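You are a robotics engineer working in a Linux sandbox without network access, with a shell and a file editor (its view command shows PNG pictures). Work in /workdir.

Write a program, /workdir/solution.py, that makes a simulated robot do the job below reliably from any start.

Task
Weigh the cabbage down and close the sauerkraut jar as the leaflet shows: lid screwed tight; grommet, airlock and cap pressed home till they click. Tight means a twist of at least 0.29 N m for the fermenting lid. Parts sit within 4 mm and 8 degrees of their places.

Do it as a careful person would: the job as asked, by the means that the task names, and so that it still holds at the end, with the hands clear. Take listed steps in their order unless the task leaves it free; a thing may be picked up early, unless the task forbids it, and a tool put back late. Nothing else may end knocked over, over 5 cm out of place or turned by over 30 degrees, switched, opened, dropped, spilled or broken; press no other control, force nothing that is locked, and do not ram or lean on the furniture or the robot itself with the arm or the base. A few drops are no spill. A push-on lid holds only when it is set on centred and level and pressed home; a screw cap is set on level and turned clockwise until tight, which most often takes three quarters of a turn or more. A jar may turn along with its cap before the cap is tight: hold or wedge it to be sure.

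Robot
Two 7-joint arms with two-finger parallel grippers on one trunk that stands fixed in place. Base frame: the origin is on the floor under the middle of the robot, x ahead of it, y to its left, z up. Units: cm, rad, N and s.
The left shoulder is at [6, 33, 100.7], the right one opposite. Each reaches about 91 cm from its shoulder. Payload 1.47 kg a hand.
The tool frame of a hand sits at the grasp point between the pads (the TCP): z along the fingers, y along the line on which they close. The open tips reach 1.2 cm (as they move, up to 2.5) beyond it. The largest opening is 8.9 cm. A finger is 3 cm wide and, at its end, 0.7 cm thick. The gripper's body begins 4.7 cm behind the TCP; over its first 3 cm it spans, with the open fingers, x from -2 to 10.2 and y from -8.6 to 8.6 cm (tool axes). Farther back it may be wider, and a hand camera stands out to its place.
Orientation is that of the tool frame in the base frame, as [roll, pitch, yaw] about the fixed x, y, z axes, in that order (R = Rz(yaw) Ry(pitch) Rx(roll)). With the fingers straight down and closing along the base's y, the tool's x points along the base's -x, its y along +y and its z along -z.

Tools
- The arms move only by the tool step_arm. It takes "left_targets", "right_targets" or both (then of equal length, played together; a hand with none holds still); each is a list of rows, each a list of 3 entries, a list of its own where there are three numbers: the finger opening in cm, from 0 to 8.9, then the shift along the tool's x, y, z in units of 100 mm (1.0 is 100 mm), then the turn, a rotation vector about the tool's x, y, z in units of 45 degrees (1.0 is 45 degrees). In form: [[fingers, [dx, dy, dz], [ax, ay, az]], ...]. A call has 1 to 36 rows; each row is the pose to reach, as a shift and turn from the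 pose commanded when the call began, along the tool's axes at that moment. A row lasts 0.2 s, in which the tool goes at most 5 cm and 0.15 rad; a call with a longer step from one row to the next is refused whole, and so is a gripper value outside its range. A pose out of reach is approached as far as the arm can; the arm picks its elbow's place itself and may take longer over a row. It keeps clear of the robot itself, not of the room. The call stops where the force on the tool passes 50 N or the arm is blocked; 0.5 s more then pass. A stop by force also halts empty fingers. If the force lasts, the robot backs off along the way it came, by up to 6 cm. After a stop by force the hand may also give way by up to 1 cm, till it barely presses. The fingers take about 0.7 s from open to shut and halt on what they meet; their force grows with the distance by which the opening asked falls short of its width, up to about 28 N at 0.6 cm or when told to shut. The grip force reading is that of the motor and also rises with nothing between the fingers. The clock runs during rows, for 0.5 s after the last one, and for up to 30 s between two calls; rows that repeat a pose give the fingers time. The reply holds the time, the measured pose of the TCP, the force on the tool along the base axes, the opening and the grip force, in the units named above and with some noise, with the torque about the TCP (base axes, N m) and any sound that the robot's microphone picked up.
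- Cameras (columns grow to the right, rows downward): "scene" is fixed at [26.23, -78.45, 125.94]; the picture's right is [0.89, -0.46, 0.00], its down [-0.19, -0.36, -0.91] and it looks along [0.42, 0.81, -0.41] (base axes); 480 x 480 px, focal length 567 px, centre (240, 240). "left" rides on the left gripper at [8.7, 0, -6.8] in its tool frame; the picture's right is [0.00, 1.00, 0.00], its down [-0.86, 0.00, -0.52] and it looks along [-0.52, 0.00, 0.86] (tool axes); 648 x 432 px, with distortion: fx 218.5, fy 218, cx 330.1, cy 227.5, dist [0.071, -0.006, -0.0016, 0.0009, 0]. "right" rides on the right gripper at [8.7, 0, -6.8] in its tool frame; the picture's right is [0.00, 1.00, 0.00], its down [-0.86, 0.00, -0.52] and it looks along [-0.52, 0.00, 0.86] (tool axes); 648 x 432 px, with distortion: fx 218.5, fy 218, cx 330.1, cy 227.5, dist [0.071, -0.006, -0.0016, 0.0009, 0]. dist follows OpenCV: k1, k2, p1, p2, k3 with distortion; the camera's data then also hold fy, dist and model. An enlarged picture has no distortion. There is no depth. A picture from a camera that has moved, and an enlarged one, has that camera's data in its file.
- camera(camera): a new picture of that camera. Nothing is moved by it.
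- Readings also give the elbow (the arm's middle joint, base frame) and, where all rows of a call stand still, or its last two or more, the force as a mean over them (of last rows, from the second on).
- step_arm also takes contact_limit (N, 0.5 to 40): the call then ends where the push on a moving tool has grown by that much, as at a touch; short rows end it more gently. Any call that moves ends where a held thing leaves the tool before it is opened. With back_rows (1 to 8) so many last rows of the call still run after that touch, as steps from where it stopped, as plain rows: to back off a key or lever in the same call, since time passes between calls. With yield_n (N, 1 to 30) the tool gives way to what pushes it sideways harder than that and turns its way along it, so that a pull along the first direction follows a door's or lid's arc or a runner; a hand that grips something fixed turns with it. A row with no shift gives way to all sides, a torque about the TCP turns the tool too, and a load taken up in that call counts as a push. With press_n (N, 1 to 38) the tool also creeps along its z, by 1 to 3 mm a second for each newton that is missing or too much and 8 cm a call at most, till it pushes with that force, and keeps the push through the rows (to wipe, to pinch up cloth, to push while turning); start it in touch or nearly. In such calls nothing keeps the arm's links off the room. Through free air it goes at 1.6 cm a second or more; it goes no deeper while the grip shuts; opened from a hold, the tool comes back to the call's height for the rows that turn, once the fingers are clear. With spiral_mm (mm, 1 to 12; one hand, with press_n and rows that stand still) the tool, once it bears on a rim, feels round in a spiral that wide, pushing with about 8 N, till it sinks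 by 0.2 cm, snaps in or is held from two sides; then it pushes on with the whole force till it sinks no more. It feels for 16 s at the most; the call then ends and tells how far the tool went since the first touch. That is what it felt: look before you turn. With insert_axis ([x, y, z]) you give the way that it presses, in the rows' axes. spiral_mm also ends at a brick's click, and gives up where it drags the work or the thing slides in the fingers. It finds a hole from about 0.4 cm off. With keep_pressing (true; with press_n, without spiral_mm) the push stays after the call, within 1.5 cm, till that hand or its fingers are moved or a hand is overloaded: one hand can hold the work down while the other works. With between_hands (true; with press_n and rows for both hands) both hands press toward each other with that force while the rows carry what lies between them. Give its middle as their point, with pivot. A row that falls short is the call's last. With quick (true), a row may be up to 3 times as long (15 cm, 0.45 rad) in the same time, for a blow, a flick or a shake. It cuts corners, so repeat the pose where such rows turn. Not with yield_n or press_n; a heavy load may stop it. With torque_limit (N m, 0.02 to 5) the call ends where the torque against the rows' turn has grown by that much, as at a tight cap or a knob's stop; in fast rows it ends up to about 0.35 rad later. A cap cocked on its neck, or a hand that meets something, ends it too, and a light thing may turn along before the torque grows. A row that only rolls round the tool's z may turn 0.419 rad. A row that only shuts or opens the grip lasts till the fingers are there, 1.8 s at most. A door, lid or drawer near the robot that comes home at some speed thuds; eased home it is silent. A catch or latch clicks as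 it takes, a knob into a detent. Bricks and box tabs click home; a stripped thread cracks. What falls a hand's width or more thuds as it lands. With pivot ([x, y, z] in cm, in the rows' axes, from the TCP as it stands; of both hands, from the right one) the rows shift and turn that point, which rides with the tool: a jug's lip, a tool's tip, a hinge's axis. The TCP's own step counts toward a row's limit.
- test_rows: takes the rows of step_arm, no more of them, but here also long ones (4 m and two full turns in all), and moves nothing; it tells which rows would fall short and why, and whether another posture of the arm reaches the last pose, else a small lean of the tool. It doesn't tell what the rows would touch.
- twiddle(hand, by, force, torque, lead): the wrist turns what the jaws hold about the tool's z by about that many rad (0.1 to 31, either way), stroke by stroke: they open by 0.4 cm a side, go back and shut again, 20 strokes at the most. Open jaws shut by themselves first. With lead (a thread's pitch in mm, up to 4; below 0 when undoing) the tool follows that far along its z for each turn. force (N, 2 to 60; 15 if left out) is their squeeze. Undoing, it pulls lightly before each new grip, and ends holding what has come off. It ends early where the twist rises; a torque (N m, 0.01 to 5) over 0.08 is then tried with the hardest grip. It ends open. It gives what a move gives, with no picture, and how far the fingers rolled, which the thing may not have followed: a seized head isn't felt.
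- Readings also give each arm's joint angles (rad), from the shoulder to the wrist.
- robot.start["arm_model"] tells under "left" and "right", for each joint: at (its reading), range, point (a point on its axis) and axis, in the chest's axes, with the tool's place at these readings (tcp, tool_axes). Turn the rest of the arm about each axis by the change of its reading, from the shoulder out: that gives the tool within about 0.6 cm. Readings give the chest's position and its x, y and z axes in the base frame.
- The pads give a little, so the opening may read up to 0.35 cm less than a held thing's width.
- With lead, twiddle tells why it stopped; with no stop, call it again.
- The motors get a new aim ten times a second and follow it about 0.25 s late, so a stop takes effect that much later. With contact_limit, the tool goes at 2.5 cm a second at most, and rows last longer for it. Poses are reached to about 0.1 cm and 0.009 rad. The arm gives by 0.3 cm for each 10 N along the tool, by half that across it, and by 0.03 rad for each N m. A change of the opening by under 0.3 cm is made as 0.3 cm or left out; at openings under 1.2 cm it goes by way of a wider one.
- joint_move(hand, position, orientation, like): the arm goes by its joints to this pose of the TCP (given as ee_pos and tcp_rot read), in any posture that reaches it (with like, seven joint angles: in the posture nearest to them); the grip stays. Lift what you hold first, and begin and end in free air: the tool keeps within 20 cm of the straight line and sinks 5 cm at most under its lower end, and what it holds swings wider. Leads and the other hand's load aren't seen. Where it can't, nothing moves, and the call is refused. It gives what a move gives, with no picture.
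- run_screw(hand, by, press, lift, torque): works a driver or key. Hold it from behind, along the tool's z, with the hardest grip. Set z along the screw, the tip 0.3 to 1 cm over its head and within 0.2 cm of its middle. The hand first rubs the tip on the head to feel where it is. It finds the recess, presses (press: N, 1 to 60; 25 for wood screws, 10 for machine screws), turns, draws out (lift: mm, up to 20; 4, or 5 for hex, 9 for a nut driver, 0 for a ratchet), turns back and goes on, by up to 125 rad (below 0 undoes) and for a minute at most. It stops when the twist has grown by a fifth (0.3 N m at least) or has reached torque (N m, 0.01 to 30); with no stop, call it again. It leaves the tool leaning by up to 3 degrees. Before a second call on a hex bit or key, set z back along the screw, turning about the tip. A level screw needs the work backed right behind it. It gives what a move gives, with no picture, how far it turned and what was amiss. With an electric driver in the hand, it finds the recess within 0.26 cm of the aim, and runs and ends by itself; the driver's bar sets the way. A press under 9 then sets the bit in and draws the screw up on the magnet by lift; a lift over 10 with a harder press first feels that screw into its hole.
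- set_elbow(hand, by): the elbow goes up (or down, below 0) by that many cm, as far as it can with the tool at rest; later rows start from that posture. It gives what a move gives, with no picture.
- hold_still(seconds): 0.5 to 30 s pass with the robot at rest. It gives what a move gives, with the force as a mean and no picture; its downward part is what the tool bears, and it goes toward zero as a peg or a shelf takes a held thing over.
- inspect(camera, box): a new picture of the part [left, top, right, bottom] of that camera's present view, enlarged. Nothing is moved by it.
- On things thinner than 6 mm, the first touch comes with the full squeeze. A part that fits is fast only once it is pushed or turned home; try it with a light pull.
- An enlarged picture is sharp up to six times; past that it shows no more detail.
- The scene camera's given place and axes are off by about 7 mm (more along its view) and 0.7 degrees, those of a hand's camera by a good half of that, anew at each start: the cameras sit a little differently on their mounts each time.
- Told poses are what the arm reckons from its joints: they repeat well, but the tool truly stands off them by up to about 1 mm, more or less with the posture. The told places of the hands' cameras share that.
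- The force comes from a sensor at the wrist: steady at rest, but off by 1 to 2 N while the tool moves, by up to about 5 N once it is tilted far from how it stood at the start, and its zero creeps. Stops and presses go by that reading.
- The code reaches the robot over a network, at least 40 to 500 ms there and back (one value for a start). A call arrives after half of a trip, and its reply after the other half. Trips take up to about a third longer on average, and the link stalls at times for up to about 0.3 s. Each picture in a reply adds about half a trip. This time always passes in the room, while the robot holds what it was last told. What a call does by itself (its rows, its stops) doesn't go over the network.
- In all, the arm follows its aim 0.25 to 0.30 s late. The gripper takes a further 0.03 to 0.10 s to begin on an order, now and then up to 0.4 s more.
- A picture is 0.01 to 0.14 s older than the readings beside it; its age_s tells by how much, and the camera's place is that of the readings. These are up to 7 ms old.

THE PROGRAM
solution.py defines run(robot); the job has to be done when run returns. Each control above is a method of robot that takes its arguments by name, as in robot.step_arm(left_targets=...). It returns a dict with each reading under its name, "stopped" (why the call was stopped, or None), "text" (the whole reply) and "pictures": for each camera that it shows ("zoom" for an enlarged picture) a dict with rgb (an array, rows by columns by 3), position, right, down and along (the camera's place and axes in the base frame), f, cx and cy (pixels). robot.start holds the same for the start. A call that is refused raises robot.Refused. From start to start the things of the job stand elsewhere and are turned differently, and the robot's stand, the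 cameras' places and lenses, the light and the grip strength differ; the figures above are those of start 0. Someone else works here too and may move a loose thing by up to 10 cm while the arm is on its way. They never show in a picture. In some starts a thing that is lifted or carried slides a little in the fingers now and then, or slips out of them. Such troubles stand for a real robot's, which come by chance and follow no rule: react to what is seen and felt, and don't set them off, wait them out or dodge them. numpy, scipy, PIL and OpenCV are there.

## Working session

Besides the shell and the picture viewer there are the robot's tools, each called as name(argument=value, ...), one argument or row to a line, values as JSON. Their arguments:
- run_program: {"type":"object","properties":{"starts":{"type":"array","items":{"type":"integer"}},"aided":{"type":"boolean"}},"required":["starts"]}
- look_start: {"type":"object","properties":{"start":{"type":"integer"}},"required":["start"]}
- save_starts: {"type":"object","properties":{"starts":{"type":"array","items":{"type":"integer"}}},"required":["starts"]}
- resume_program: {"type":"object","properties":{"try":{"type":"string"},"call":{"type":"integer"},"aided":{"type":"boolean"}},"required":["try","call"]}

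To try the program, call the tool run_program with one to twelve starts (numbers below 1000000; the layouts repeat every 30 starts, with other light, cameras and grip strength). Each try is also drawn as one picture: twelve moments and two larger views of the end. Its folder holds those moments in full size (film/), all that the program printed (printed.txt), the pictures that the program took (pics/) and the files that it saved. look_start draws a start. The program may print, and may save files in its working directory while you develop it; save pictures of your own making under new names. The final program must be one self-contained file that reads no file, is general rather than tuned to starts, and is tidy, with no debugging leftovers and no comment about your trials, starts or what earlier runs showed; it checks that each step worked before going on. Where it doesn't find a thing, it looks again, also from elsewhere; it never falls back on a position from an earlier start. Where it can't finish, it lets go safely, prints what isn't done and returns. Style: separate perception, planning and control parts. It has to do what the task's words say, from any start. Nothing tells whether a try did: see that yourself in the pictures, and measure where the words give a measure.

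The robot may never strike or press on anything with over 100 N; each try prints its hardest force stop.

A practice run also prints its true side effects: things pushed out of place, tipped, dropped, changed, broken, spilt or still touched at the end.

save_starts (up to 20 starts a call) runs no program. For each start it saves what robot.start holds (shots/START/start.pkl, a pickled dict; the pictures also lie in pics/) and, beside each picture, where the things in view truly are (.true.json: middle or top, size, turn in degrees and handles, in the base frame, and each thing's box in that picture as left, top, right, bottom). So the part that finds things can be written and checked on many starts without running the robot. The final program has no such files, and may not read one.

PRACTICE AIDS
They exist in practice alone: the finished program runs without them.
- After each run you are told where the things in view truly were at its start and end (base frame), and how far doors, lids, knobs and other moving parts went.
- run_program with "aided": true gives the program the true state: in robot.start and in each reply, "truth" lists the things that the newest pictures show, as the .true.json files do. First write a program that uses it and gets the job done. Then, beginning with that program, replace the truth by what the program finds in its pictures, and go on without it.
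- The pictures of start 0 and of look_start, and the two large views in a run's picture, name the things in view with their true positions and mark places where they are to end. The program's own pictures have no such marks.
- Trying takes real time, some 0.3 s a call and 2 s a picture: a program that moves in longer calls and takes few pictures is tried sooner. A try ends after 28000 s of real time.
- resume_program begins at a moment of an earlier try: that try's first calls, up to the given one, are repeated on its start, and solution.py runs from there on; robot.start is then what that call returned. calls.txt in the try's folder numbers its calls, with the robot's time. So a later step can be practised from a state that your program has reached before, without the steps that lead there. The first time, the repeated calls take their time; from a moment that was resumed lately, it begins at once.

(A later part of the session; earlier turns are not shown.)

```bash
cd /workdir && cat src/f_job.py
```

```text
# ======================================================================================
# The job
# ======================================================================================

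# Places over the table, from the right shoulder, where the camera goes to look for things.
LOOKOUTS = np.array([(56, 22, 14), (66, 8, 10), (60, 40, 10), (48, 2, 10), (70, 24, 8)], float)
# Heading and lean in degrees; the camera's distance, and how far ahead and aside of the part it looks.
CALIBRATION_LOOKS = [(0, 31, 25, 0, 0), (0, 10, 22, 2, 6), (60, 10, 22, 0, 0), (0, 10, 20, -2, -6),
                     (-60, 10, 22, 0, 0), (0, 22, 21, 0, 0)]
ENOUGH_OUTLINE = 0.55
TIGHT_TWIST, AIMED_TWIST = 0.33, 0.42
TRIES = 8


class Job:
    def __init__(self, robot):
        self.link = Link(robot)
        self.right, self.left = Arm(self.link, "right"), Arm(self.link, "left")
        self.eyes = {arm: Eye(self.link, arm) for arm in (self.right, self.left)}
        self.items = [Item(thing) for thing in (DISC, WEIGHT, WEIGHT, RING, LID, GROMMET, CUP, BELL, CAP)]
        self.disc, *self.weights, self.ring, self.lid, self.grommet, self.cup, self.bell, self.cap = self.items
        self.jar = Item(JAR, fitted=True)
        self.board = None
        self.racks = {}

    # ---- What is where ----

    @property
    def floor(self):
        return self.board[0, 2]

    def tubes(self, without=None):
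        tubes = [(*place[:2], *RACK_LUMP[2:4], self.floor + RACK_LUMP[4]) for place in self.racks.values()]
        for item in self.items + [self.jar]:
            if item.pose and item is not without:
                tubes += tubes_of(item.thing, item.pose)
        return np.array(tubes, float)

    def survey(self, lookout):
        arm, eye = self.right, self.eyes[self.right]
        tool = eye.tool_for(arm.reach.shoulder + lookout, 0, 0.0)
        if self.board is None:
            arm.move(tool, rest=1)
        else:
            self.travel(arm, tool, WIDE_OPEN)
        return eye.wide()

    def notice(self, view):
        """Bring the loose parts' poses up to date from a wide view. Gives those that were seen."""
        view.balance(self.board)
        loose = [item for item in self.items if not item.fitted]
        seen = []
        for item in loose:
            if item.pose and view.sees(item.pose.carry(item.thing.spots)).mean() > 0.6:
                pose, support = locate(view, item.thing, item.pose, 0.8, loose_z=0.05)
                if support > ENOUGH_OUTLINE:
                    item.pose = pose.shifted(UP * (item.pose.place - pose.place))
                    seen.append(item)
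        middle = self.board.mean(0)
        for item in loose:
            hidden = item.pose and view.sees(item.pose.carry(item.thing.spots)).mean() <= 0.6
            if item in seen or hidden:
                continue
            taken = [other.pose.place for other in self.items + [self.jar] if other.pose and other is not item]
            for height in sorted({0.0, IN_RACK.get(item.thing, 0.0)}, reverse=True):
                pose = discover(view, item.thing, grid(middle + UP * height, (26, 38, 0), 0.35), taken)
                if pose:
                    item.pose = pose
                    seen.append(item)
                    if height:
                        self.racks.setdefault(item, pose.place)
                    break
        return seen

    def get_bearings(self):
        """Clear the left arm away, calibrate the right camera, and find the board, the jar and the parts."""
        arm, eye = self.right, self.eyes[self.right]
        self.left.park()
        arm.take_posture(eye.tool_for(arm.reach.shoulder + LOOKOUTS[0], 0, 0.0))
        for lookout in LOOKOUTS:
            view = self.survey(lookout)
            if self.board is None:
                self.find_board(view)
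            if self.board is None:
                continue
            self.notice(view)
            if not self.jar.pose:
                matches = search(view, CABBAGE, grid(self.board.mean(0), (30, 40, 0), 0.5), [np.eye(3)], 0.9)
                self.jar.pose = matches[0][1] if matches and matches[0][0] > 0.3 else None
            if all(item.pose for item in self.items + [self.jar]):
                break
        if not self.jar.pose:
            raise Stuck("the jar or its lid is nowhere to be seen")
        feet = [arc(item.thing.radius, 12)[0] + [*item.pose.place[:2], self.floor]
                for item in self.items + [self.jar] if item.pose]
        self.board = area_within(np.concatenate([self.board, *feet]))
        self.calibrate(arm, self.lid)
        self.measure_jar()
        self.read_label()

    def find_board(self, view):
        """The lid's known size tells how far below the camera the board lies."""
        places = grid(view.camera.place + [8, 0, -40], (28, 36, 15), (0.8, 0.8, 1.5))
        pale = view.sample(view.tint_map(GREEN), view.project(places[:, None] + LID.spots)).min(1)
        for score, guess in search(view, LID, places[pale > np.quantile(pale, 0.97)], [np.eye(3)], 0.8):
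            pose, support = refine(view, LID, guess, slack(3.0), reach=1.0)
            if score * support > 0.5:
                self.lid.pose = pose
                self.board = board_area(view, pose.place)

    def sight(self, arm, item):
        """Where a part seems to be from several sides, as (camera pose, place)."""
        eye, sightings = self.eyes[arm], []
        for heading, lean, distance, ahead, aside in CALIBRATION_LOOKS:
            heading = arm.reach.outward(item.pose.place) + heading * DEG
            target = item.pose.place + UP * 1.5 + turn(UP * heading) @ [ahead, aside, 0]
            tools = [eye.tool_for(target, distance + farther, heading, (lean + more) * DEG)
                     for more in (0, 10, 20) for farther in (0, 5, 10)]
            tool = next((tool for tool in tools if merit(arm.reach, tool, WIDE_OPEN, self.tubes(), 3.0) > -np.inf), None)
            if tool:
                self.travel(arm, tool, WIDE_OPEN, rest=3)
                view = eye.close_up((item.pose.place + UP, item.thing.radius + 2.5))
                pose, support = locate(view, item.thing, item.pose, 2.0, loose_z=2.0)
                pose, support = refine(view, item.thing, pose, slack(2.0))
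                if support > 0.6:
                    item.pose = pose
                    sightings.append((view.camera, pose.place))
        return sightings

    def feel_board(self, arm):
        """The board's height, by a light touch at a free spot; None if that is not near the height seen."""
        tubes, probe = self.tubes(), Grip(2.0, 2.0, 2.0, 0.0)
        tools = [grip_pose(probe, spot, arm.reach.outward(spot), LEAN, 1) for spot in free_spots(self.board, CAP, tubes)]
        if not tools:
            raise Stuck("there is no free spot on the board")
        tool = max(tools, key=lambda pose: merit(arm.reach, pose, probe.opening, tubes, 1.0))
        self.travel(arm, tool.shifted(UP * 0.8), probe.opening, rest=2)
        arm.lower(1.5, step=0.1, limit=2.0)
        height = arm.pose.carry(hand_points(round(arm.width, 1)))[:, 2].min()
        arm.shift(3 * UP)
        return height if abs(height - self.floor) < 0.6 else None

    def calibrate(self, arm, item):
        """Find how the camera sits on its mount, and the board's height."""
        eye = self.eyes[arm]
        for _ in range(4):
            eye.error = Pose(np.zeros(3))
            sightings = self.sight(arm, item)
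            if len(sightings) >= 4:
                error, place, miss = solve_mount(sightings, self.floor, 3.0)
                if miss < 0.2:
                    self.set_floor(place[2])
                    height = self.feel_board(arm)
                    if height is not None:
                        eye.error, place, _ = solve_mount(sightings, height, 0.02)
                        item.pose = Pose(place, item.pose.axes)
                        return self.set_floor(height)
            self.find(item)
        raise Stuck("the hand camera could not be calibrated")

    def set_floor(self, height):
        self.board[:, 2] = height
        for item in self.items + [self.jar]:
            if item.pose:
                item.pose.place[2] = height + (IN_RACK[item.thing] if item in self.racks else 0.0)

    def hover_over(self, arm, target, distance, heading=None):
        """Take the camera over the target, or as near to that as the arm gets."""
        eye, outward = self.eyes[arm], arm.reach.outward(target)
        tubes = self.tubes()
        for lean in (LEAN, 40 * DEG, 50 * DEG, 60 * DEG):
            for more in (0, 3, 6, 10, 15):
                for angle in (outward if heading is None else heading, outward):
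                    tool = eye.tool_for(target, distance + more, angle, lean)
                    if merit(arm.reach, tool, WIDE_OPEN, tubes, 2.0) > -np.inf:
                        return self.travel(arm, tool, WIDE_OPEN, rest=2)
        raise Setback("there is no place to look from")

    def look_at_jar(self):
        """A close view straight down on the jar and what has been put on it."""
        top = max(item.pose.place[2] + item.thing.height for item in self.items + [self.jar]
                  if item.pose and apart(item.pose.place, self.jar.pose.place) < 6.5)
        middle = np.array([*self.jar.pose.place[:2], top])
        self.hover_over(self.right, middle, 15.5)
        return self.eyes[self.right].close_up((middle, 4.0), (self.jar.pose.place + UP * JAR.height, 6.2))

    def measure_jar(self):
        for _ in range(4):
            before = self.jar.pose
            pose, support = locate(self.look_at_jar(), JAR, before, 2.5)
            if support > 0.3:
                self.jar.pose = pose
            if support > 0.7 and apart(pose.place, before.place) < 0.4:
                return
        raise Stuck("the jar's mouth could not be made out")

    def read_label(self):
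        """The weights lie to either side of the line through the label."""
        arm, eye, foot = self.right, self.eyes[self.right], self.jar.pose.place
        outward = arm.reach.outward(foot)
        for side in (0, -1, 1):
            spot = foot - 22 * direction(outward + side * 55 * DEG) + 32 * UP
            tool = eye.tool_for(spot, 0, outward, LEAN)
            if merit(arm.reach, tool, WIDE_OPEN, self.tubes(), 2.0) > -np.inf:
                self.travel(arm, tool, WIDE_OPEN, rest=1)
                angle = label_bearing(eye.close_up((foot + 4 * UP, 9.0)), foot)
                if angle is not None:
                    self.jar.pose = upright(foot, angle)
                    return
        self.jar.pose = upright(foot, outward)

    def find(self, item):
        """Look closely at a loose part, after searching for it if it is not where it was."""
        arm = self.right
        if item.pose and self.at_jar(item) and self.find_on_jar(item):
            return
        for lookout in [None, *LOOKOUTS]:
            if lookout is not None and item not in self.notice(self.survey(lookout)):
                continue
            for _ in range(3):
                if not item.pose:
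                    break
                before = item.pose
                self.hover_over(arm, before.place + UP * item.thing.height, 16)
                if item not in self.notice(self.eyes[arm].wide()):
                    break
                if apart(before.place, item.pose.place) < 2.5 and self.measure(item):
                    return
        raise Stuck(f"the {item.thing.name} is nowhere to be seen")

    def at_jar(self, item):
        return apart(item.pose.place, self.jar.pose.place) < 6.5 and item.pose.place[2] > self.floor + 5

    def find_on_jar(self, item):
        """Look for a loose part in the jar's mouth or on what has been fitted. Tells whether it is there."""
        seat = self.seat_of(item)[1]
        taken = [other.pose.place for other in self.items if other.thing is item.thing and other.fitted]
        view = self.look_at_jar()
        for heights in ([0.0], np.arange(-2.0, 4.1, 1.0)):
            places = np.concatenate([grid(self.jar.pose.place * [1, 1, 0] + UP * (seat.place[2] + height), (4, 4, 0), 0.3)
                                     for height in heights])
            pose = discover(view, item.thing, places, taken)
            if pose:
                item.pose = pose
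                return True
        item.pose = upright([*item.pose.place[:2], self.floor], item.pose.yaw)
        return False

    def measure(self, item):
        """Fix a loose part's pose from an enlarged view. Tells whether it showed there."""
        thing = item.thing
        view = self.eyes[self.right].close_up(ball_round(thing, item.pose))
        pose, support = locate(view, thing, item.pose, 0.6, loose_z=1.0)
        if support < ENOUGH_OUTLINE:
            return False
        level = self.floor + (IN_RACK[thing] if item in self.racks and apart(pose.place, self.racks[item]) < 1.5 else 0)
        item.pose = pose
        if abs(pose.place[2] - level) < 0.45:
            item.pose = item.home = upright([*pose.place[:2], level], pose.yaw)
        return True

    # ---- Handling ----

    def travel(self, arm, goal, opening=None, rest=0):
        """Go to a pose in free air, over whatever is in the way."""
        if arm.wound_up:
            self.unwind(arm)
        if not self.go(arm, goal, opening, rest):
            self.unwind(arm)
            if not self.go(arm, goal, opening, rest):
                raise Setback("the hand did not get where it was sent")

    def go(self, arm, goal, opening=None, rest=0):
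        points = hand_points(round(max(arm.width, opening or 0), 1))
        if arm.load:
            points = np.concatenate([points, arm.held.carry(arc(arm.load.thing.radius, 12)[0])])
        route = plan_route(arm.aim, goal, points, self.tubes(without=arm.load), self.floor)
        if opening is not None and opening != arm.order:
            if route[0].place[2] > arm.aim.place[2] + 0.1 and room(arm.aim, opening, self.tubes()) < 1.0:
                arm.move(route[0])
            arm.order = opening
        arm.move(*route, step=4.0 if arm.load is None else 3.0, rest=rest)
        return np.linalg.norm(arm.pose.place - goal.place) < 1.0

    def unwind(self, arm):
        """Take the arm back to its plain posture, high over the board."""
        outward = arm.reach.outward(arm.aim.place)
        lean = min(LEAN, np.pi - arm.aim.tilt)
        high = Pose(arm.reach.shoulder + 50 * direction(outward) + 8 * UP, tool_axes(outward, lean))
        self.go(arm, Pose(high.place, arm.aim.axes))
        arm.take_posture(high)

    def pick_up(self, arm, item, transfer):
        thing, grasp = item.thing, transfer.grasp
        grip = thing.grip
        over = thing.height - grip.height + 1.5
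        self.travel(arm, grasp.shifted(UP * over), transfer.opening, rest=1)
        arm.steer(np.zeros(3), grasp.place + UP * over, tolerance=0.08)
        if arm.lower(arm.pose.place[2] - grasp.place[2], step=0.4, limit=4.0) > 0.25:
            raise Setback(f"the fingers met something on their way to the {thing.name}")
        view = self.eyes[arm].close_up(ball_round(thing, item.pose))
        guess = upright(item.pose.place, heading_of(arm.pose)) if thing.round else item.pose
        pose, support = locate(view, IN_HAND[BELL] if thing is BELL else thing, guess, 0.6, 0.02 if thing is BELL else 0.1, 0)
        if support < 0.4 or apart(pose.place, item.pose.place) > 0.3:
            raise Setback(f"the {thing.name} is no longer between the fingers")
        arm.set_fingers(grip.order)
        if not arm.pinches(grip):
            arm.set_fingers(transfer.opening)
            raise Setback(f"the fingers missed the {thing.name}")
        held = arm.pose.inverse() @ upright([*pose.place[:2], guess.place[2]], guess.yaw)
        held.place[1] = np.sign(held.place[1]) * grip.aside
        arm.load, arm.held = item, held
        arm.shift(UP * 3.0, step=1.0)

    def tool_to_put(self, arm, goal, heading):
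        """The tool's pose that has the held part level at the goal."""
        hold = arm.held.inverse()
        yaw = heading - heading_of(hold) if arm.load.thing.round else goal.yaw
        return upright(goal.place, yaw) @ hold

    def check_hold(self, arm, view):
        """Measure how the part sits in the fingers, in case it has slid."""
        thing, tool = arm.load.thing, arm.pose
        pose, support = locate_held(view, thing, tool @ arm.held, heading_of(tool))
        if support > 0.45:
            arm.held = tool.inverse() @ pose

    def put_down(self, arm, goal, heading):
        """Stand the held part on the board, or in its rack."""
        item = arm.load
        clear = 1.0 + (RACK_LUMP[4] if item in self.racks else 0.0)
        self.travel(arm, self.tool_to_put(arm, goal, heading).shifted(UP * (clear + 1)), rest=1)
        self.check_hold(arm, self.eyes[arm].close_up(ball_round(item.thing, arm.pose @ arm.held)))
        arm.move(self.tool_to_put(arm, goal, heading).shifted(UP * clear), step=0.5, rest=1)
        arm.steer(arm.held.place, goal.place + UP * clear, tolerance=0.06)
        arm.lower(clear + 0.6, step=0.25)
        self.release(arm, item.thing.grip.opening)
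        item.pose = upright([*item.pose.place[:2], goal.place[2]], item.pose.yaw)

    def release(self, arm, opening):
        item = arm.load
        item.pose = arm.pose @ arm.held
        arm.let_go(opening)
        arm.shift(UP * (item.thing.height - item.thing.grip.height + 1.0), step=1.0)

    def fetch(self, item, seat):
        """Take the part in a grip with which it can be put at its seat. Gives the heading to put it with."""
        arm, shunned = self.right, []
        for _ in range(TRIES):
            self.find(item)
            transfer = self.plan_fetch(item, seat, shunned)
            if not transfer:
                raise Stuck(f"the {item.thing.name} cannot be reached")
            try:
                self.pick_up(arm, item, transfer)
                if transfer.goal is seat:
                    return transfer.heading
                self.put_down(arm, transfer.goal, transfer.heading)
            except Setback as setback:
                print(f"Trying again: {setback}.")
                shunned.append(heading_of(transfer.grasp))
                self.recover(arm)
        raise Stuck(f"the {item.thing.name} could not be picked up")

    def plan_fetch(self, item, seat, shunned=()):
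        return plan_fetch(self.right.reach, item.thing, item.pose, seat, self.tubes(without=item), self.board, shunned)

    def recover(self, arm):
        """After a setback: draw the hand straight up, and put back what it still holds."""
        item = arm.load
        if item and not arm.pinches(item.thing.grip):
            lost, before = arm.pose @ arm.held, item.pose
            arm.load = arm.held = None
            item.pose = upright(lost.place, lost.yaw)
            if not self.at_jar(item):
                item.pose = before if apart(lost.place, before.place) < 1 else upright([*lost.place[:2], self.floor], lost.yaw)
        arm.shift(UP * 4, step=1.0)
        if arm.load:
            transfer = plan_transfer(arm.reach, item.thing, item.home, item.home, self.tubes(without=item), 0.3)
            self.put_down(arm, item.home, transfer.heading if transfer else heading_of(arm.aim))

    # ---- Fitting the parts ----

    def seat_of(self, item):
        """The part that this one is lined up with, this one's seat, and the height of the rim that it passes."""
        thing, jar = item.thing, self.jar.pose
        base = next(other for other in [self.jar] + self.items if other.thing is SEATS[thing][0])
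        seat = upright([*base.pose.place[:2], jar.place[2] + SEATS[thing][1]])
        if thing is WEIGHT:
            other, = (weight for weight in self.weights if weight is not item)
            facing = other.pose.yaw + np.pi if other.fitted else item.pose.yaw
            yaw = min((jar.yaw + side * np.pi / 2 for side in (1, -1)), key=lambda a: abs(wrap(a - facing)))
            seat = upright(seat.place + PEG_FROM_AXIS * direction(yaw), yaw)
        return base, seat, base.pose.place[2] + base.thing.height

    @staticmethod
    def measure_base(base, view):
        pose, support = locate(view, base.thing, base.pose, 0.5, loose_z=0.05)
        if support > 0.3:
            base.pose = Pose(np.array([*pose.place[:2], base.pose.place[2]]), base.pose.axes)

    def line_up(self, item, heading):
        """See base and held part in one picture, then bring the part just over the rim."""
        arm, eye = self.right, self.eyes[self.right]
        base, seat, rim = self.seat_of(item)
        tool = self.tool_to_put(arm, seat, heading).shifted(UP * (rim + 1.8 - seat.place[2]))
        camera = (tool @ eye.told @ eye.error).place
        self.travel(arm, tool.shifted((base.pose.place - camera) * [1, 1, 0]), rest=3)
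        view = eye.close_up(ball_round(item.thing, arm.pose @ arm.held),
                            (base.pose.place + UP * base.thing.height, base.thing.radius + 0.8))
        self.check_hold(arm, view)
        self.measure_base(base, view)
        _, seat, rim = self.seat_of(item)
        over = upright([*seat.place[:2], rim + 0.35], seat.yaw)
        tool = self.tool_to_put(arm, over, heading)
        arm.move(tool.shifted(UP * 1.2), tool, step=1.0, rest=2)
        arm.steer(arm.held.place, over.place)
        return seat, rim

    def set_in(self, item, heading):
        """Lower the held part to its seat, or as near as the fingers can follow it."""
        arm, thing = self.right, item.thing
        for attempt in range(6):
            seat, rim = self.line_up(item, heading)
            if attempt > 1:
                arm.steer(arm.held.place, (arm.pose @ arm.held).place + 0.08 * direction(attempt * np.pi / 2))
            tubes, opening = self.tubes(without=item), round(thing.grip.width + 0.1, 1)
            depths = np.arange(0, (arm.pose @ arm.held).place[2] - seat.place[2] + 0.6, 0.05)
            cramped = [d for d in depths if room(arm.pose.shifted(-UP * d), opening, tubes) < -0.02]
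            left = arm.lower(cramped[0] - 0.1 if cramped and thing in (WEIGHT, BELL) else depths[-1])
            if thing in (GROMMET, CUP) and (arm.pose @ arm.held).place[2] > seat.place[2] + 0.3:
                arm.ease_in(6)
            foot = (arm.pose @ arm.held).place[2]
            if left < 0.15 or foot < (rim - 0.05 if thing is RING else seat.place[2] + min(0.7, (rim - seat.place[2]) / 2)):
                return
            print(f"The {thing.name} has caught on the rim; lining it up again.")
            arm.shift(UP * (rim + 1.5 - foot), step=0.7)
        raise Setback(f"the {thing.name} does not go in")

    def misfit(self, item):
        """Look how far the part is from its seat: 0 is just there, and 1 is barely good enough."""
        seat = self.seat_of(item)[1]
        pose, support = locate(self.look_at_jar(), item.thing, seat, 0.8, loose_z=0.4)
        if support < 0.45:
            return np.inf
        high = pose.place[2] - seat.place[2] - (0.0 if item.thing is RING else 0.15)
        askew = 0.0 if item.thing.round else abs(wrap(pose.yaw - seat.yaw))
        miss = max(apart(pose.place, seat.place) / 0.35, high / 0.4, -high / 1.2, askew / (6.5 * DEG))
        item.pose = upright([*pose.place[:2], seat.place[2]], pose.yaw) if abs(high) < 0.3 or miss < 1 else pose
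        return miss

    def sits_well(self, item, attempt):
        """Exacting at first; content with good enough once a new try promises little."""
        miss = self.misfit(item)
        return miss < min(1, 0.65 + 0.12 * attempt) or (miss < 1 and not self.plan_fetch(item, self.seat_of(item)[1]))

    def press_on_top(self, item, wanted):
        """Press with the fingertips until that many joints have clicked home. Tells whether they have."""
        arm = self.right
        for _ in range(3):
            if self.link.latched >= wanted:
                break
            opening = 2.7 if item.thing is CUP else 0.8
            top = item.pose.place + UP * item.thing.height
            outward = arm.reach.outward(top)
            tool = grip_pose(Grip(opening, opening, opening, 0.0), top + 0.1 * direction(outward), outward, LEAN, 1)
            self.travel(arm, tool.shifted(UP * 0.8), opening, rest=2)
            arm.steer(np.zeros(3), tool.place + UP * 0.8)
            arm.lower(1.3)
            arm.press_home()
            arm.move(tool.shifted(UP * 2), step=0.7)
        return self.link.latched >= wanted

    def fit(self, item):
        """Bring a part to its seat and, if it is one that clicks, press it home."""
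        arm, thing = self.right, item.thing
        wanted = CLICKING.index(thing) + 1 if thing in CLICKING else 0
        for attempt in range(TRIES):
            try:
                if not item.pose:
                    self.find(item)
                self.set_in(item, self.fetch(item, self.seat_of(item)[1]))
                if self.link.latched < wanted and thing is not CAP:
                    arm.press_home()
                self.release(arm, thing.grip.width + (0.35 if thing is WEIGHT else 0.8))
            except Setback as setback:
                print(f"Trying again: {setback}.")
                self.recover(arm)
            if item.pose and self.at_jar(item):
                if self.sits_well(item, attempt) and self.press_on_top(item, wanted):
                    item.fitted = True
                    return
                print(f"The {thing.name} does not sit right yet.")
        raise Stuck(f"the {thing.name} could not be fitted")

    def weigh_down(self):
        """The disc, then the weights, the farther one first; the second must not have pushed the first aside."""
        self.fit(self.disc)
        weights = sorted(self.weights, key=lambda item: -apart(item.pose.place, self.right.reach.shoulder) if item.pose else 0)
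        for weight in weights:
            self.fit(weight)
        for weight in weights:
            if 1 < self.misfit(weight) < np.inf and self.plan_fetch(weight, self.seat_of(weight)[1]):
                weight.fitted = False
                self.fit(weight)

    def turn_lid(self):
        """Turn the lid clockwise, stroke by stroke, until it resists. Gives the twist that it has borne."""
        arm, lid, grip = self.right, self.lid, LID.grip
        axis, lowest = lid.pose.place, self.seat_of(lid)[1].place[2] - LID_TRAVEL
        lean, headings = plan_strokes(arm.reach, grip, axis)
        first, sweep = headings[-1], headings[-1] - headings[0]
        self.travel(arm, grip_pose(grip, axis + 3 * UP, first, lean, 1), grip.opening)
        arm.move(grip_pose(grip, axis, first, lean, 1), step=0.5, contact_limit=5)
        firm_strokes, best = 0, 0.0
        for _ in range(30):
            helping = firm_strokes > 1      # the fingertips' friction on the lid's top adds to a weak grip
            if helping:
                arm.lower(0.9, step=0.1, limit=2.0)
            idle = arm.resting_twist(3 if firm_strokes else 1)
            arm.set_fingers(grip.order)
            if not arm.pinches(grip):
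                arm.set_fingers(grip.opening)
                raise Setback("the fingers missed the lid's knob")
            arm.move(arm.bearing_down(arm.aim, 1.4 if helping else 0.3), step=0.5)
            sink = np.clip(axis[2] - lowest, 0, THREAD_PITCH * sweep / (2 * np.pi))
            stopped = firm_strokes or arm.wind(axis, -sweep, sink, rest=1, torque_limit=0.3)
            twist = arm.wring(axis, idle, AIMED_TWIST) if stopped or arm.twist - idle > 0.15 else 0.0
            firm_strokes, best = (firm_strokes + 1, max(best, twist)) if twist > 0.1 else (0, 0.0)
            axis[2] -= sink * (first - heading_of(arm.pose)) / sweep
            arm.move(arm.pose, step=0.5)
            arm.set_fingers(grip.opening)
            if best >= AIMED_TWIST or firm_strokes > 5:
                break
            arm.move(grip_pose(grip, axis, heading_of(arm.aim), lean, 1), grip_pose(grip, axis, first, lean, 1))
        arm.shift(UP * 3, step=1.0)
        return best

    def tighten_lid(self):
        lid = self.lid
        for _ in range(3):
            try:
                twist = self.turn_lid()
            except Setback as setback:
                print(f"Trying again: {setback}.")
                self.recover(self.right)
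                twist = 0.0
            lowest = self.seat_of(lid)[1].place[2] - LID_TRAVEL
            pose, support = locate(self.look_at_jar(), LID, lid.pose, 1.0, loose_z=0.4)
            if support > ENOUGH_OUTLINE:
                lid.pose = upright([*pose.place[:2], np.clip(pose.place[2], lowest, lowest + LID_TRAVEL)])
            if twist >= TIGHT_TWIST and lid.pose.place[2] < lowest + 0.35:
                lid.pose.place[2] = lowest
                print(f"The lid is tight; it bore {twist:.2f} N m.")
                return
        raise Stuck("the lid is not tight")

    def do(self):
        self.get_bearings()
        self.weigh_down()
        self.fit(self.ring)
        self.fit(self.lid)
        self.tighten_lid()
        for item in (self.grommet, self.cup, self.bell, self.cap):
            self.fit(item)

    def finish(self):
        arm = self.right
        if arm.load:
            self.recover(arm)
        if self.board is not None:
            self.survey(LOOKOUTS[0])


def run(robot):
    job = Job(robot)
    try:
        job.do()
        print("The jar is closed.")
    except (Stuck, Setback, robot.Refused) as trouble:
        missing = ", ".join(item.thing.name for item in job.items if not item.fitted)
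        print(f"Not finished: {trouble}. Not fitted: {missing or 'nothing'}.")
    job.finish()
```

```bash
cd /workdir && cat tmp/dev.py; cat tmp/mk.sh; cat tmp/vw.py; cat tmp/an.py; cat tmp/ed.py; ls runs | tail -20; ls runs/040_start18 | head -30; ls shots | head -50
```

```text
# ---------------- dev wrapper (not in the final program) ----------------
import sys as _sys, time as _time, pickle as _pickle
np.set_printoptions(precision=2,suppress=True,linewidth=170)
_T={'truth':None,'n':0,'t':0,'views':[]}
_NAMES={'jar':'sauerkraut jar','lid':'fermenting lid','grommet':'rubber grommet','cabbage':'sauerkraut jar'}
_LOG=open('log.txt','w'); _print=print
def print(*a):
    _print(*a,file=_LOG,flush=True)
    if not str(a[0]).startswith((' ','==','cpu')): _print(*a)
_call=Link.call
def _c(self,name,**kw):
    r=_call(self,name,**kw); _T['n']+=1; _T['t']=r.get('time_s',_T['t'])
    if r.get('pictures'): _T['truth']=r.get('truth'); _T['pic']=_T['n']; _T['last']=list(r['pictures'].values())[0]
    ex=[l.split('; the comm')[0].replace('the force on the tool changed by as much as was asked','CONTACT') for l in r['text'].split('\n') if name in('step_arm','joint_move') and not l.startswith(('left_','right_','chest','time_s','right joints allow','left joints allow','stops so far'))]
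    if ex: print(f'      [{_T["n"]}]',ex,'z',r['right_ee_pos'][2])
    return r
Link.call=_c
def _true(thing,pose):
    c=[t for t in _T['truth'] or [] if t['name']==_NAMES.get(thing.name,thing.name)]
    if not c: return ''
    mid=pose.carry([.25 if thing is WEIGHT else 0,0,thing.height/2]); t=min(c,key=lambda t:np.linalg.norm(t['centre']-mid))
    return f"err {mid-t['centre']} Ttilt {t.get('tilt')}"+(f" Tyaw {t['yaw']}" if thing is WEIGHT else '')
_locate=locate
def locate(view,thing,guess,*a,**k):
    p,s=_locate(view,thing,guess,*a,**k); who=_sys._getframe(1).f_code.co_name
    if who=='<listcomp>': who=_sys._getframe(2).f_code.co_name
    if who not in('notice',):
        print(f'   [{_T["n"]}] {who[:11]:11s} {thing.name[-7:]:7s} {p.place} s {s:.2f} d {p.place-guess.place} tilt {p.tilt/DEG:.1f}'+(f' yaw {p.yaw/DEG:.1f}' if not thing.round else ''),_true(thing,p))
    return p,s
_lh=locate_held
def locate_held(view,thing,guess,*a):
    p,s=_lh(view,thing,guess,*a)
    print(f'   [{_T["n"]}] HELD        {thing.name[-7:]:7s} {p.place} s {s:.2f} d {p.place-guess.place} tilt {p.tilt/DEG:.1f}'+(f' yaw {p.yaw/DEG:.1f}' if not thing.round else ''),_true(thing,p))
    return p,s
_view=Eye._view
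def _v(self,pic):
    v=_view(self,pic)
    _T['views'].append(dict(n=_T['n'],meta={k:x for k,x in pic.items() if k!='rgb'},cam=(v.camera.place,v.camera.axes),tool=(self.arm.pose.place,self.arm.pose.axes),width=self.arm.width,truth=_T['truth'],who=_sys._getframe(2).f_code.co_name,held=None if not self.arm.load else (self.arm.load.thing.name,self.arm.held.place,self.arm.held.axes)))
    return v
Eye._view=_v
def _wrap(cls,name,fmt):
    f=getattr(cls,name)
    def g(self,*a,**k):
        if name in('fit','find'): _T['target']=a[0].thing
        if name=='fit': print(f'== fit {a[0].thing.name} t {_T["t"]} call {_T["n"]}')
        r=f(self,*a,**k)
        if fmt and fmt(self,a,r): print(f'   [{_T["n"]}] {name}',fmt(self,a,r))
        return r
    setattr(cls,name,g)
_wrap(Job,'fit',None); _wrap(Job,'find',None)
_wrap(Job,'calibrate',lambda s,a,r:(s.eyes[a[0]].error.place,turn_of(s.eyes[a[0]].error.axes)/DEG,a[1].pose.place))
_wrap(Job,'read_label',lambda s,a,r:(s.jar.pose.place,s.jar.pose.yaw/DEG,len(s.board)))
_wrap(Job,'pick_up',lambda s,a,r:f'h {heading_of(a[2].grasp)/DEG:.0f}->{a[2].heading/DEG:.0f} lean {180-a[2].grasp.tilt/DEG:.0f} goal {a[2].goal.place} merit {a[2].merit:.1f} w {a[0].width} f {a[0]._reading("gripper_force")} q {a[0]._reading("joint angles")[[2,4,5]]}')
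_wrap(Arm,'lower',lambda s,a,r:f'left {r:.2f} foot {(s.pose@s.held).place if s.held else None}' if s.held or r>.1 else '')
_wrap(Arm,'ease_in',lambda s,a,r:f'foot {(s.pose@s.held).place if s.held else None}')
_wrap(Arm,'press_home',lambda s,a,r:f'latched {s.link.latched} foot {(s.pose@s.held).place if s.held else s.pose.place}')
_solve=solve_mount
def solve_mount(S,*a):
    r=_solve(S,*a); print('   mount miss %.3f'%r[2],len(S),a,r[1]); return r
_wrap(Job,'unwind',lambda s,a,r:a[0]._reading('joint angles'))
_unw=Job.unwind
def _u(self,arm): print('   UNWIND from',arm._reading('joint angles')); return _unw(self,arm)
Job.unwind=_u
_play=Arm.play
def _p(self,poses,**o):
    r=_play(self,poses,**o); f=_sys._getframe(1)
    while f.f_code.co_name not in('press_home','turn_lid','run') and f.f_back: f=f.f_back
    if f.f_code.co_name=='press_home': print('        push',self.force,'z',self.pose.place[2],'lag %.2f'%(self.pose.place[2]-min(p.place[2] for p in poses)))
    if f.f_code.co_name=='turn_lid' and self.order==LID.grip.order and len(poses)>3 or f.f_code.co_name=='turn_lid' and self.twist>.1: print(f'        h {heading_of(self.pose)/DEG:.0f} z {self.pose.place[2]} Tz {self.twist} F {self._reading("wrist_force")} w {self.width}')
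    return r
Arm.play=_p
def _pp(p): return None if p is None else (p.place.copy(),p.axes.copy())
def _save(job,tag):
    its=job.items+[job.jar]
    _pickle.dump(dict(items=[(_pp(i.pose),_pp(i.home),{k:v for k,v in vars(i).items() if k not in('thing','pose','home')}) for i in its],board=job.board,racks={its.index(k):v for k,v in job.racks.items()},
        eyes=[(_pp(e.told),_pp(e.error),{k:v for k,v in e.lens.items()}) for e in job.eyes.values()],arms=[(_pp(a.aim),a.order,a.reach.__dict__) for a in (job.right,job.left)],tag=tag,latched=job.link.latched),open(f'ck_{_T["n"]}_{tag.replace(" ","_")}.pkl','wb'))
def _load(job):
    d=_T['resume']; its=job.items+[job.jar]
    for i,(p,h,v) in zip(its,d['items']): i.pose=p and Pose(*p); i.home=h and Pose(*h); vars(i).update(v)
    job.link.latched=d['latched']; job.board=d['board']; job.racks={its[k]:v for k,v in d['racks'].items()}
    for e,(t,er,l) in zip(job.eyes.values(),d['eyes']): e.told,e.error,e.lens=Pose(*t),Pose(*er),l
    for a,(aim,o,r) in zip((job.right,job.left),d['arms']): a.aim,a.order=Pose(*aim),o; a.reach.__dict__.update(r)
_gb,_fit,_tl=Job.get_bearings,Job.fit,Job.tighten_lid
Job.get_bearings=lambda s:_load(s) if 'resume' in _T else _gb(s)
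def _f(s,item):
    if item.fitted: return
    _save(s,item.thing.name); _fit(s,item)
def _t(s):
    if 'resume' in _T and _T['resume']['tag'] in('grommet','airlock cup','float bell','dust cap'): return
    _save(s,'tighten'); _tl(s)
Job.fit,Job.tighten_lid=_f,_t
_run=run
def run(robot):
    t=_time.process_time()
    if robot.start['time_s']>0:
        _T['resume']=_pickle.load(open('/workdir/tmp/resume.pkl','rb'))
        robot.start['pictures']={s:e[2] for s,e in zip(('right','left'),_T['resume']['eyes'])}
    try: _run(robot)
    finally:
        _pickle.dump(_T['views'],open('views.pkl','wb')); print('cpu %.0f s'%(_time.process_time()-t))
#!/bin/bash
cd /workdir; cat src/[a-f]_*.py > solution.py
[ -n "$1" ] && cat tmp/$1.py >> solution.py
python3 -m py_compile solution.py && wc -l solution.py
"""rebuild the program's views of a run; overlay outlines"""
import pickle,glob,sys,os
from PIL import Image
exec(''.join(open(f'/workdir/src/{f}.py').read() for f in ('a_base','b_parts','c_percep','d_plan')))
np.set_printoptions(precision=2,suppress=True,linewidth=170)
TH={t.name:t for t in (JAR,DISC,WEIGHT,RING,LID,GROMMET,CUP,BELL,CAP)}
NAMES={'jar':'sauerkraut jar','lid':'fermenting lid','grommet':'rubber grommet'}
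class _A: pass
def views(run):
    d=glob.glob(f'/workdir/runs/{run}*')[0] if not os.path.isdir(f'/workdir/runs/{run}') else f'/workdir/runs/{run}'
    V=pickle.load(open(d+'/views.pkl','rb')); P=[p for p in sorted(glob.glob(d+'/pics/*.png'),key=lambda p:int(os.path.basename(p).split('_')[0])) if not os.path.basename(p).startswith('000')]
    assert len(P)==len(V),(len(P),len(V))
    for v,p in zip(V,P): v['file']=p
    return {v['n']:v for v in V}
def view(v):
    e=Eye.__new__(Eye); e.arm=_A(); e.arm.pose=Pose(*v['tool']); e.arm.width=v['width']
    pic=dict(v['meta'],rgb=np.array(Image.open(v['file']).convert('RGB')))
    cam=Pose(*v['cam']); e.error=Pose(np.zeros(3)); e.told=e.arm.pose.inverse()@cam
    pic.update(position=cam.place,right=cam.axes[:,0],down=cam.axes[:,1],along=cam.axes[:,2])
    return e._view(pic)
def truth(v,thing,near=None):
    c=[t for t in v['truth'] or [] if t['name']==NAMES.get(thing.name,thing.name)]
    if not c: return None
    near=v['tool'][0] if near is None else near
    t=min(c,key=lambda t:np.linalg.norm(np.array(t['centre'])-near))
    R=turn(UP*t['yaw']*DEG)
    return Pose(np.array(t['centre'])-R@[.25 if thing is WEIGHT else 0,0,thing.height/2],R)
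def draw(w,thing,poses,crop=None,size=420):
    img=np.clip(w.rgb-12,0,255).astype(np.uint8)
    px=w.project(poses[0].carry(np.concatenate([arc(thing.radius+(crop or 1.0),16)[0]+UP*z for z in (0,thing.height)])))
    c=(px.min(0)+px.max(0))/2; h=np.ptp(px,axis=0).max()/2; k=size/(2*h)
    M=np.array([[k,0,-(c[0]-h)*k],[0,k,-(c[1]-h)*k]]); M2=M.copy(); M2[:,2]+=0.5*k-0.5
    img=cv2.warpAffine(img,M2,(size,size),flags=cv2.INTER_CUBIC)
    for pose,col in zip(poses,[(0,255,0),(255,0,0),(0,255,255)]):
        for wall in thing.walls:
            pts,_=silhouette(wall,pose.place[None],pose.axes,w.camera.place); hid=w.hides(pts[0])
            for p,hd in zip(w.project(pts[0]),hid):
                q=(M@[*p,1]-0.5)*16; cv2.circle(img,(int(q[0]),int(q[1])),10 if hd else 20,(255,255,0) if hd else col,-1,cv2.LINE_AA,4)
    return img
def sheet(imgs,out,cols=3):
    imgs=list(imgs)
    while len(imgs)%cols: imgs.append(np.zeros_like(imgs[0]))
    Image.fromarray(np.vstack([np.hstack(imgs[k:k+cols]) for k in range(0,len(imgs),cols)])).save(out)
"""anomalies in the dev logs of a run"""
import sys,glob,re,numpy as np
for d in sorted(glob.glob(f'/workdir/runs/{sys.argv[1]}*')):
    print('#####',d.split('/')[-1]); L=open(d+'/log.txt').read().split('\n'); tz=[]; last=''; snaps=[]
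    for i,l in enumerate(L):
        show=False
        m=re.search(r'\] (\S+) +.*? s (\d\.\d+) d \[(.*?)\].*?(?:err \[(.*?)\] Ttilt (\S+))?(?: Tyaw (\S+))?\s*$',l)
        if m:
            who=m[1]; s=float(m[2]); dd=np.array(m[3].split(),float); e=np.array(m[4].split(),float) if m[4] else np.zeros(3)
            if who=='sight': show=s<.7
            else:
                show=s<(.4 if who=='measure_bas' else .62) or np.abs(e[:2]).max()>.2 or abs(e[2])>(.4 if who=='measure' else .28) or (m[5] not in(None,'0','1')) or (who in('HELD','misfit') and np.abs(dd).max()>.25)
                if m[6]:
                    y=float(re.search(r' yaw (\S+)',l)[1]); 
                    if abs((y-float(m[6])+180)%360-180)>2.5: show=True
                    if who=='misfit' and abs(abs(y)-90)>2.5: show=True
        elif 'Tz' in l: tz.append(re.search(r'Tz (\S+)',l)[1])
        elif 'push [' in l: pass
        elif 'heard: snap' in l: snaps.append(re.sub(r'push \[ *\S+ +\S+ +(\S+?) *\] z \S+',r'\1N',L[i+1].strip())+(' BLK' if 'blocked' in l else '')+(' !'+l if 'pop' in l else ''))
        elif l.startswith('      ['): show='CONTACT' not in l and 'torque grew' not in l
        elif l.startswith('   UNW'): show=True
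        elif l.startswith(('   ','==','cpu')): show=False
        else: show=bool(l.strip())
        if l.startswith('== fit'): last=l
        if show: print(re.sub(r' +',' ',l)[:170])
    print('  Tz',' '.join(tz[-5:]),'| snaps',snaps)
def sub(f,a,b):
    s=open(f).read(); assert s.count(a)==1,(f,a,s.count(a)); open(f,'w').write(s.replace(a,b))
def between(f,a,b,new):
    s=open(f).read(); assert s.count(a)==1,(a,s.count(a)); i=s.index(a); j=s.index(b,i) if b else len(s); open(f,'w').write(s[:i]+new+s[j:])
A,P,C,PL,E,J,D=['/workdir/src/'+n+'.py' for n in ('a_base','b_parts','c_percep','d_plan','e_control','f_job')]+['/workdir/tmp/dev.py']
030_start9
031_start13
032_start10
032_start12
032_start14
032_start15
032_start16
032_start17
032_start18
032_start3
033_start18
033_start3
034_start3
035_start3
036_start3
037_start3
038_start3
039_start3
040_start10
040_start18
calls.txt
ck_26_press_disc.pkl
ck_50_half_weight.pkl
ck_72_half_weight.pkl
film
film.png
log.txt
pics
printed.txt
solution.py
views.pkl
0
1
10
11
12
13
14
15
16
17
18
19
2
3
30
31
32
33
34
35
36
37
38
39
4
40
41
42
43
44
45
46
47
48
49
5
6
7
8
9
```

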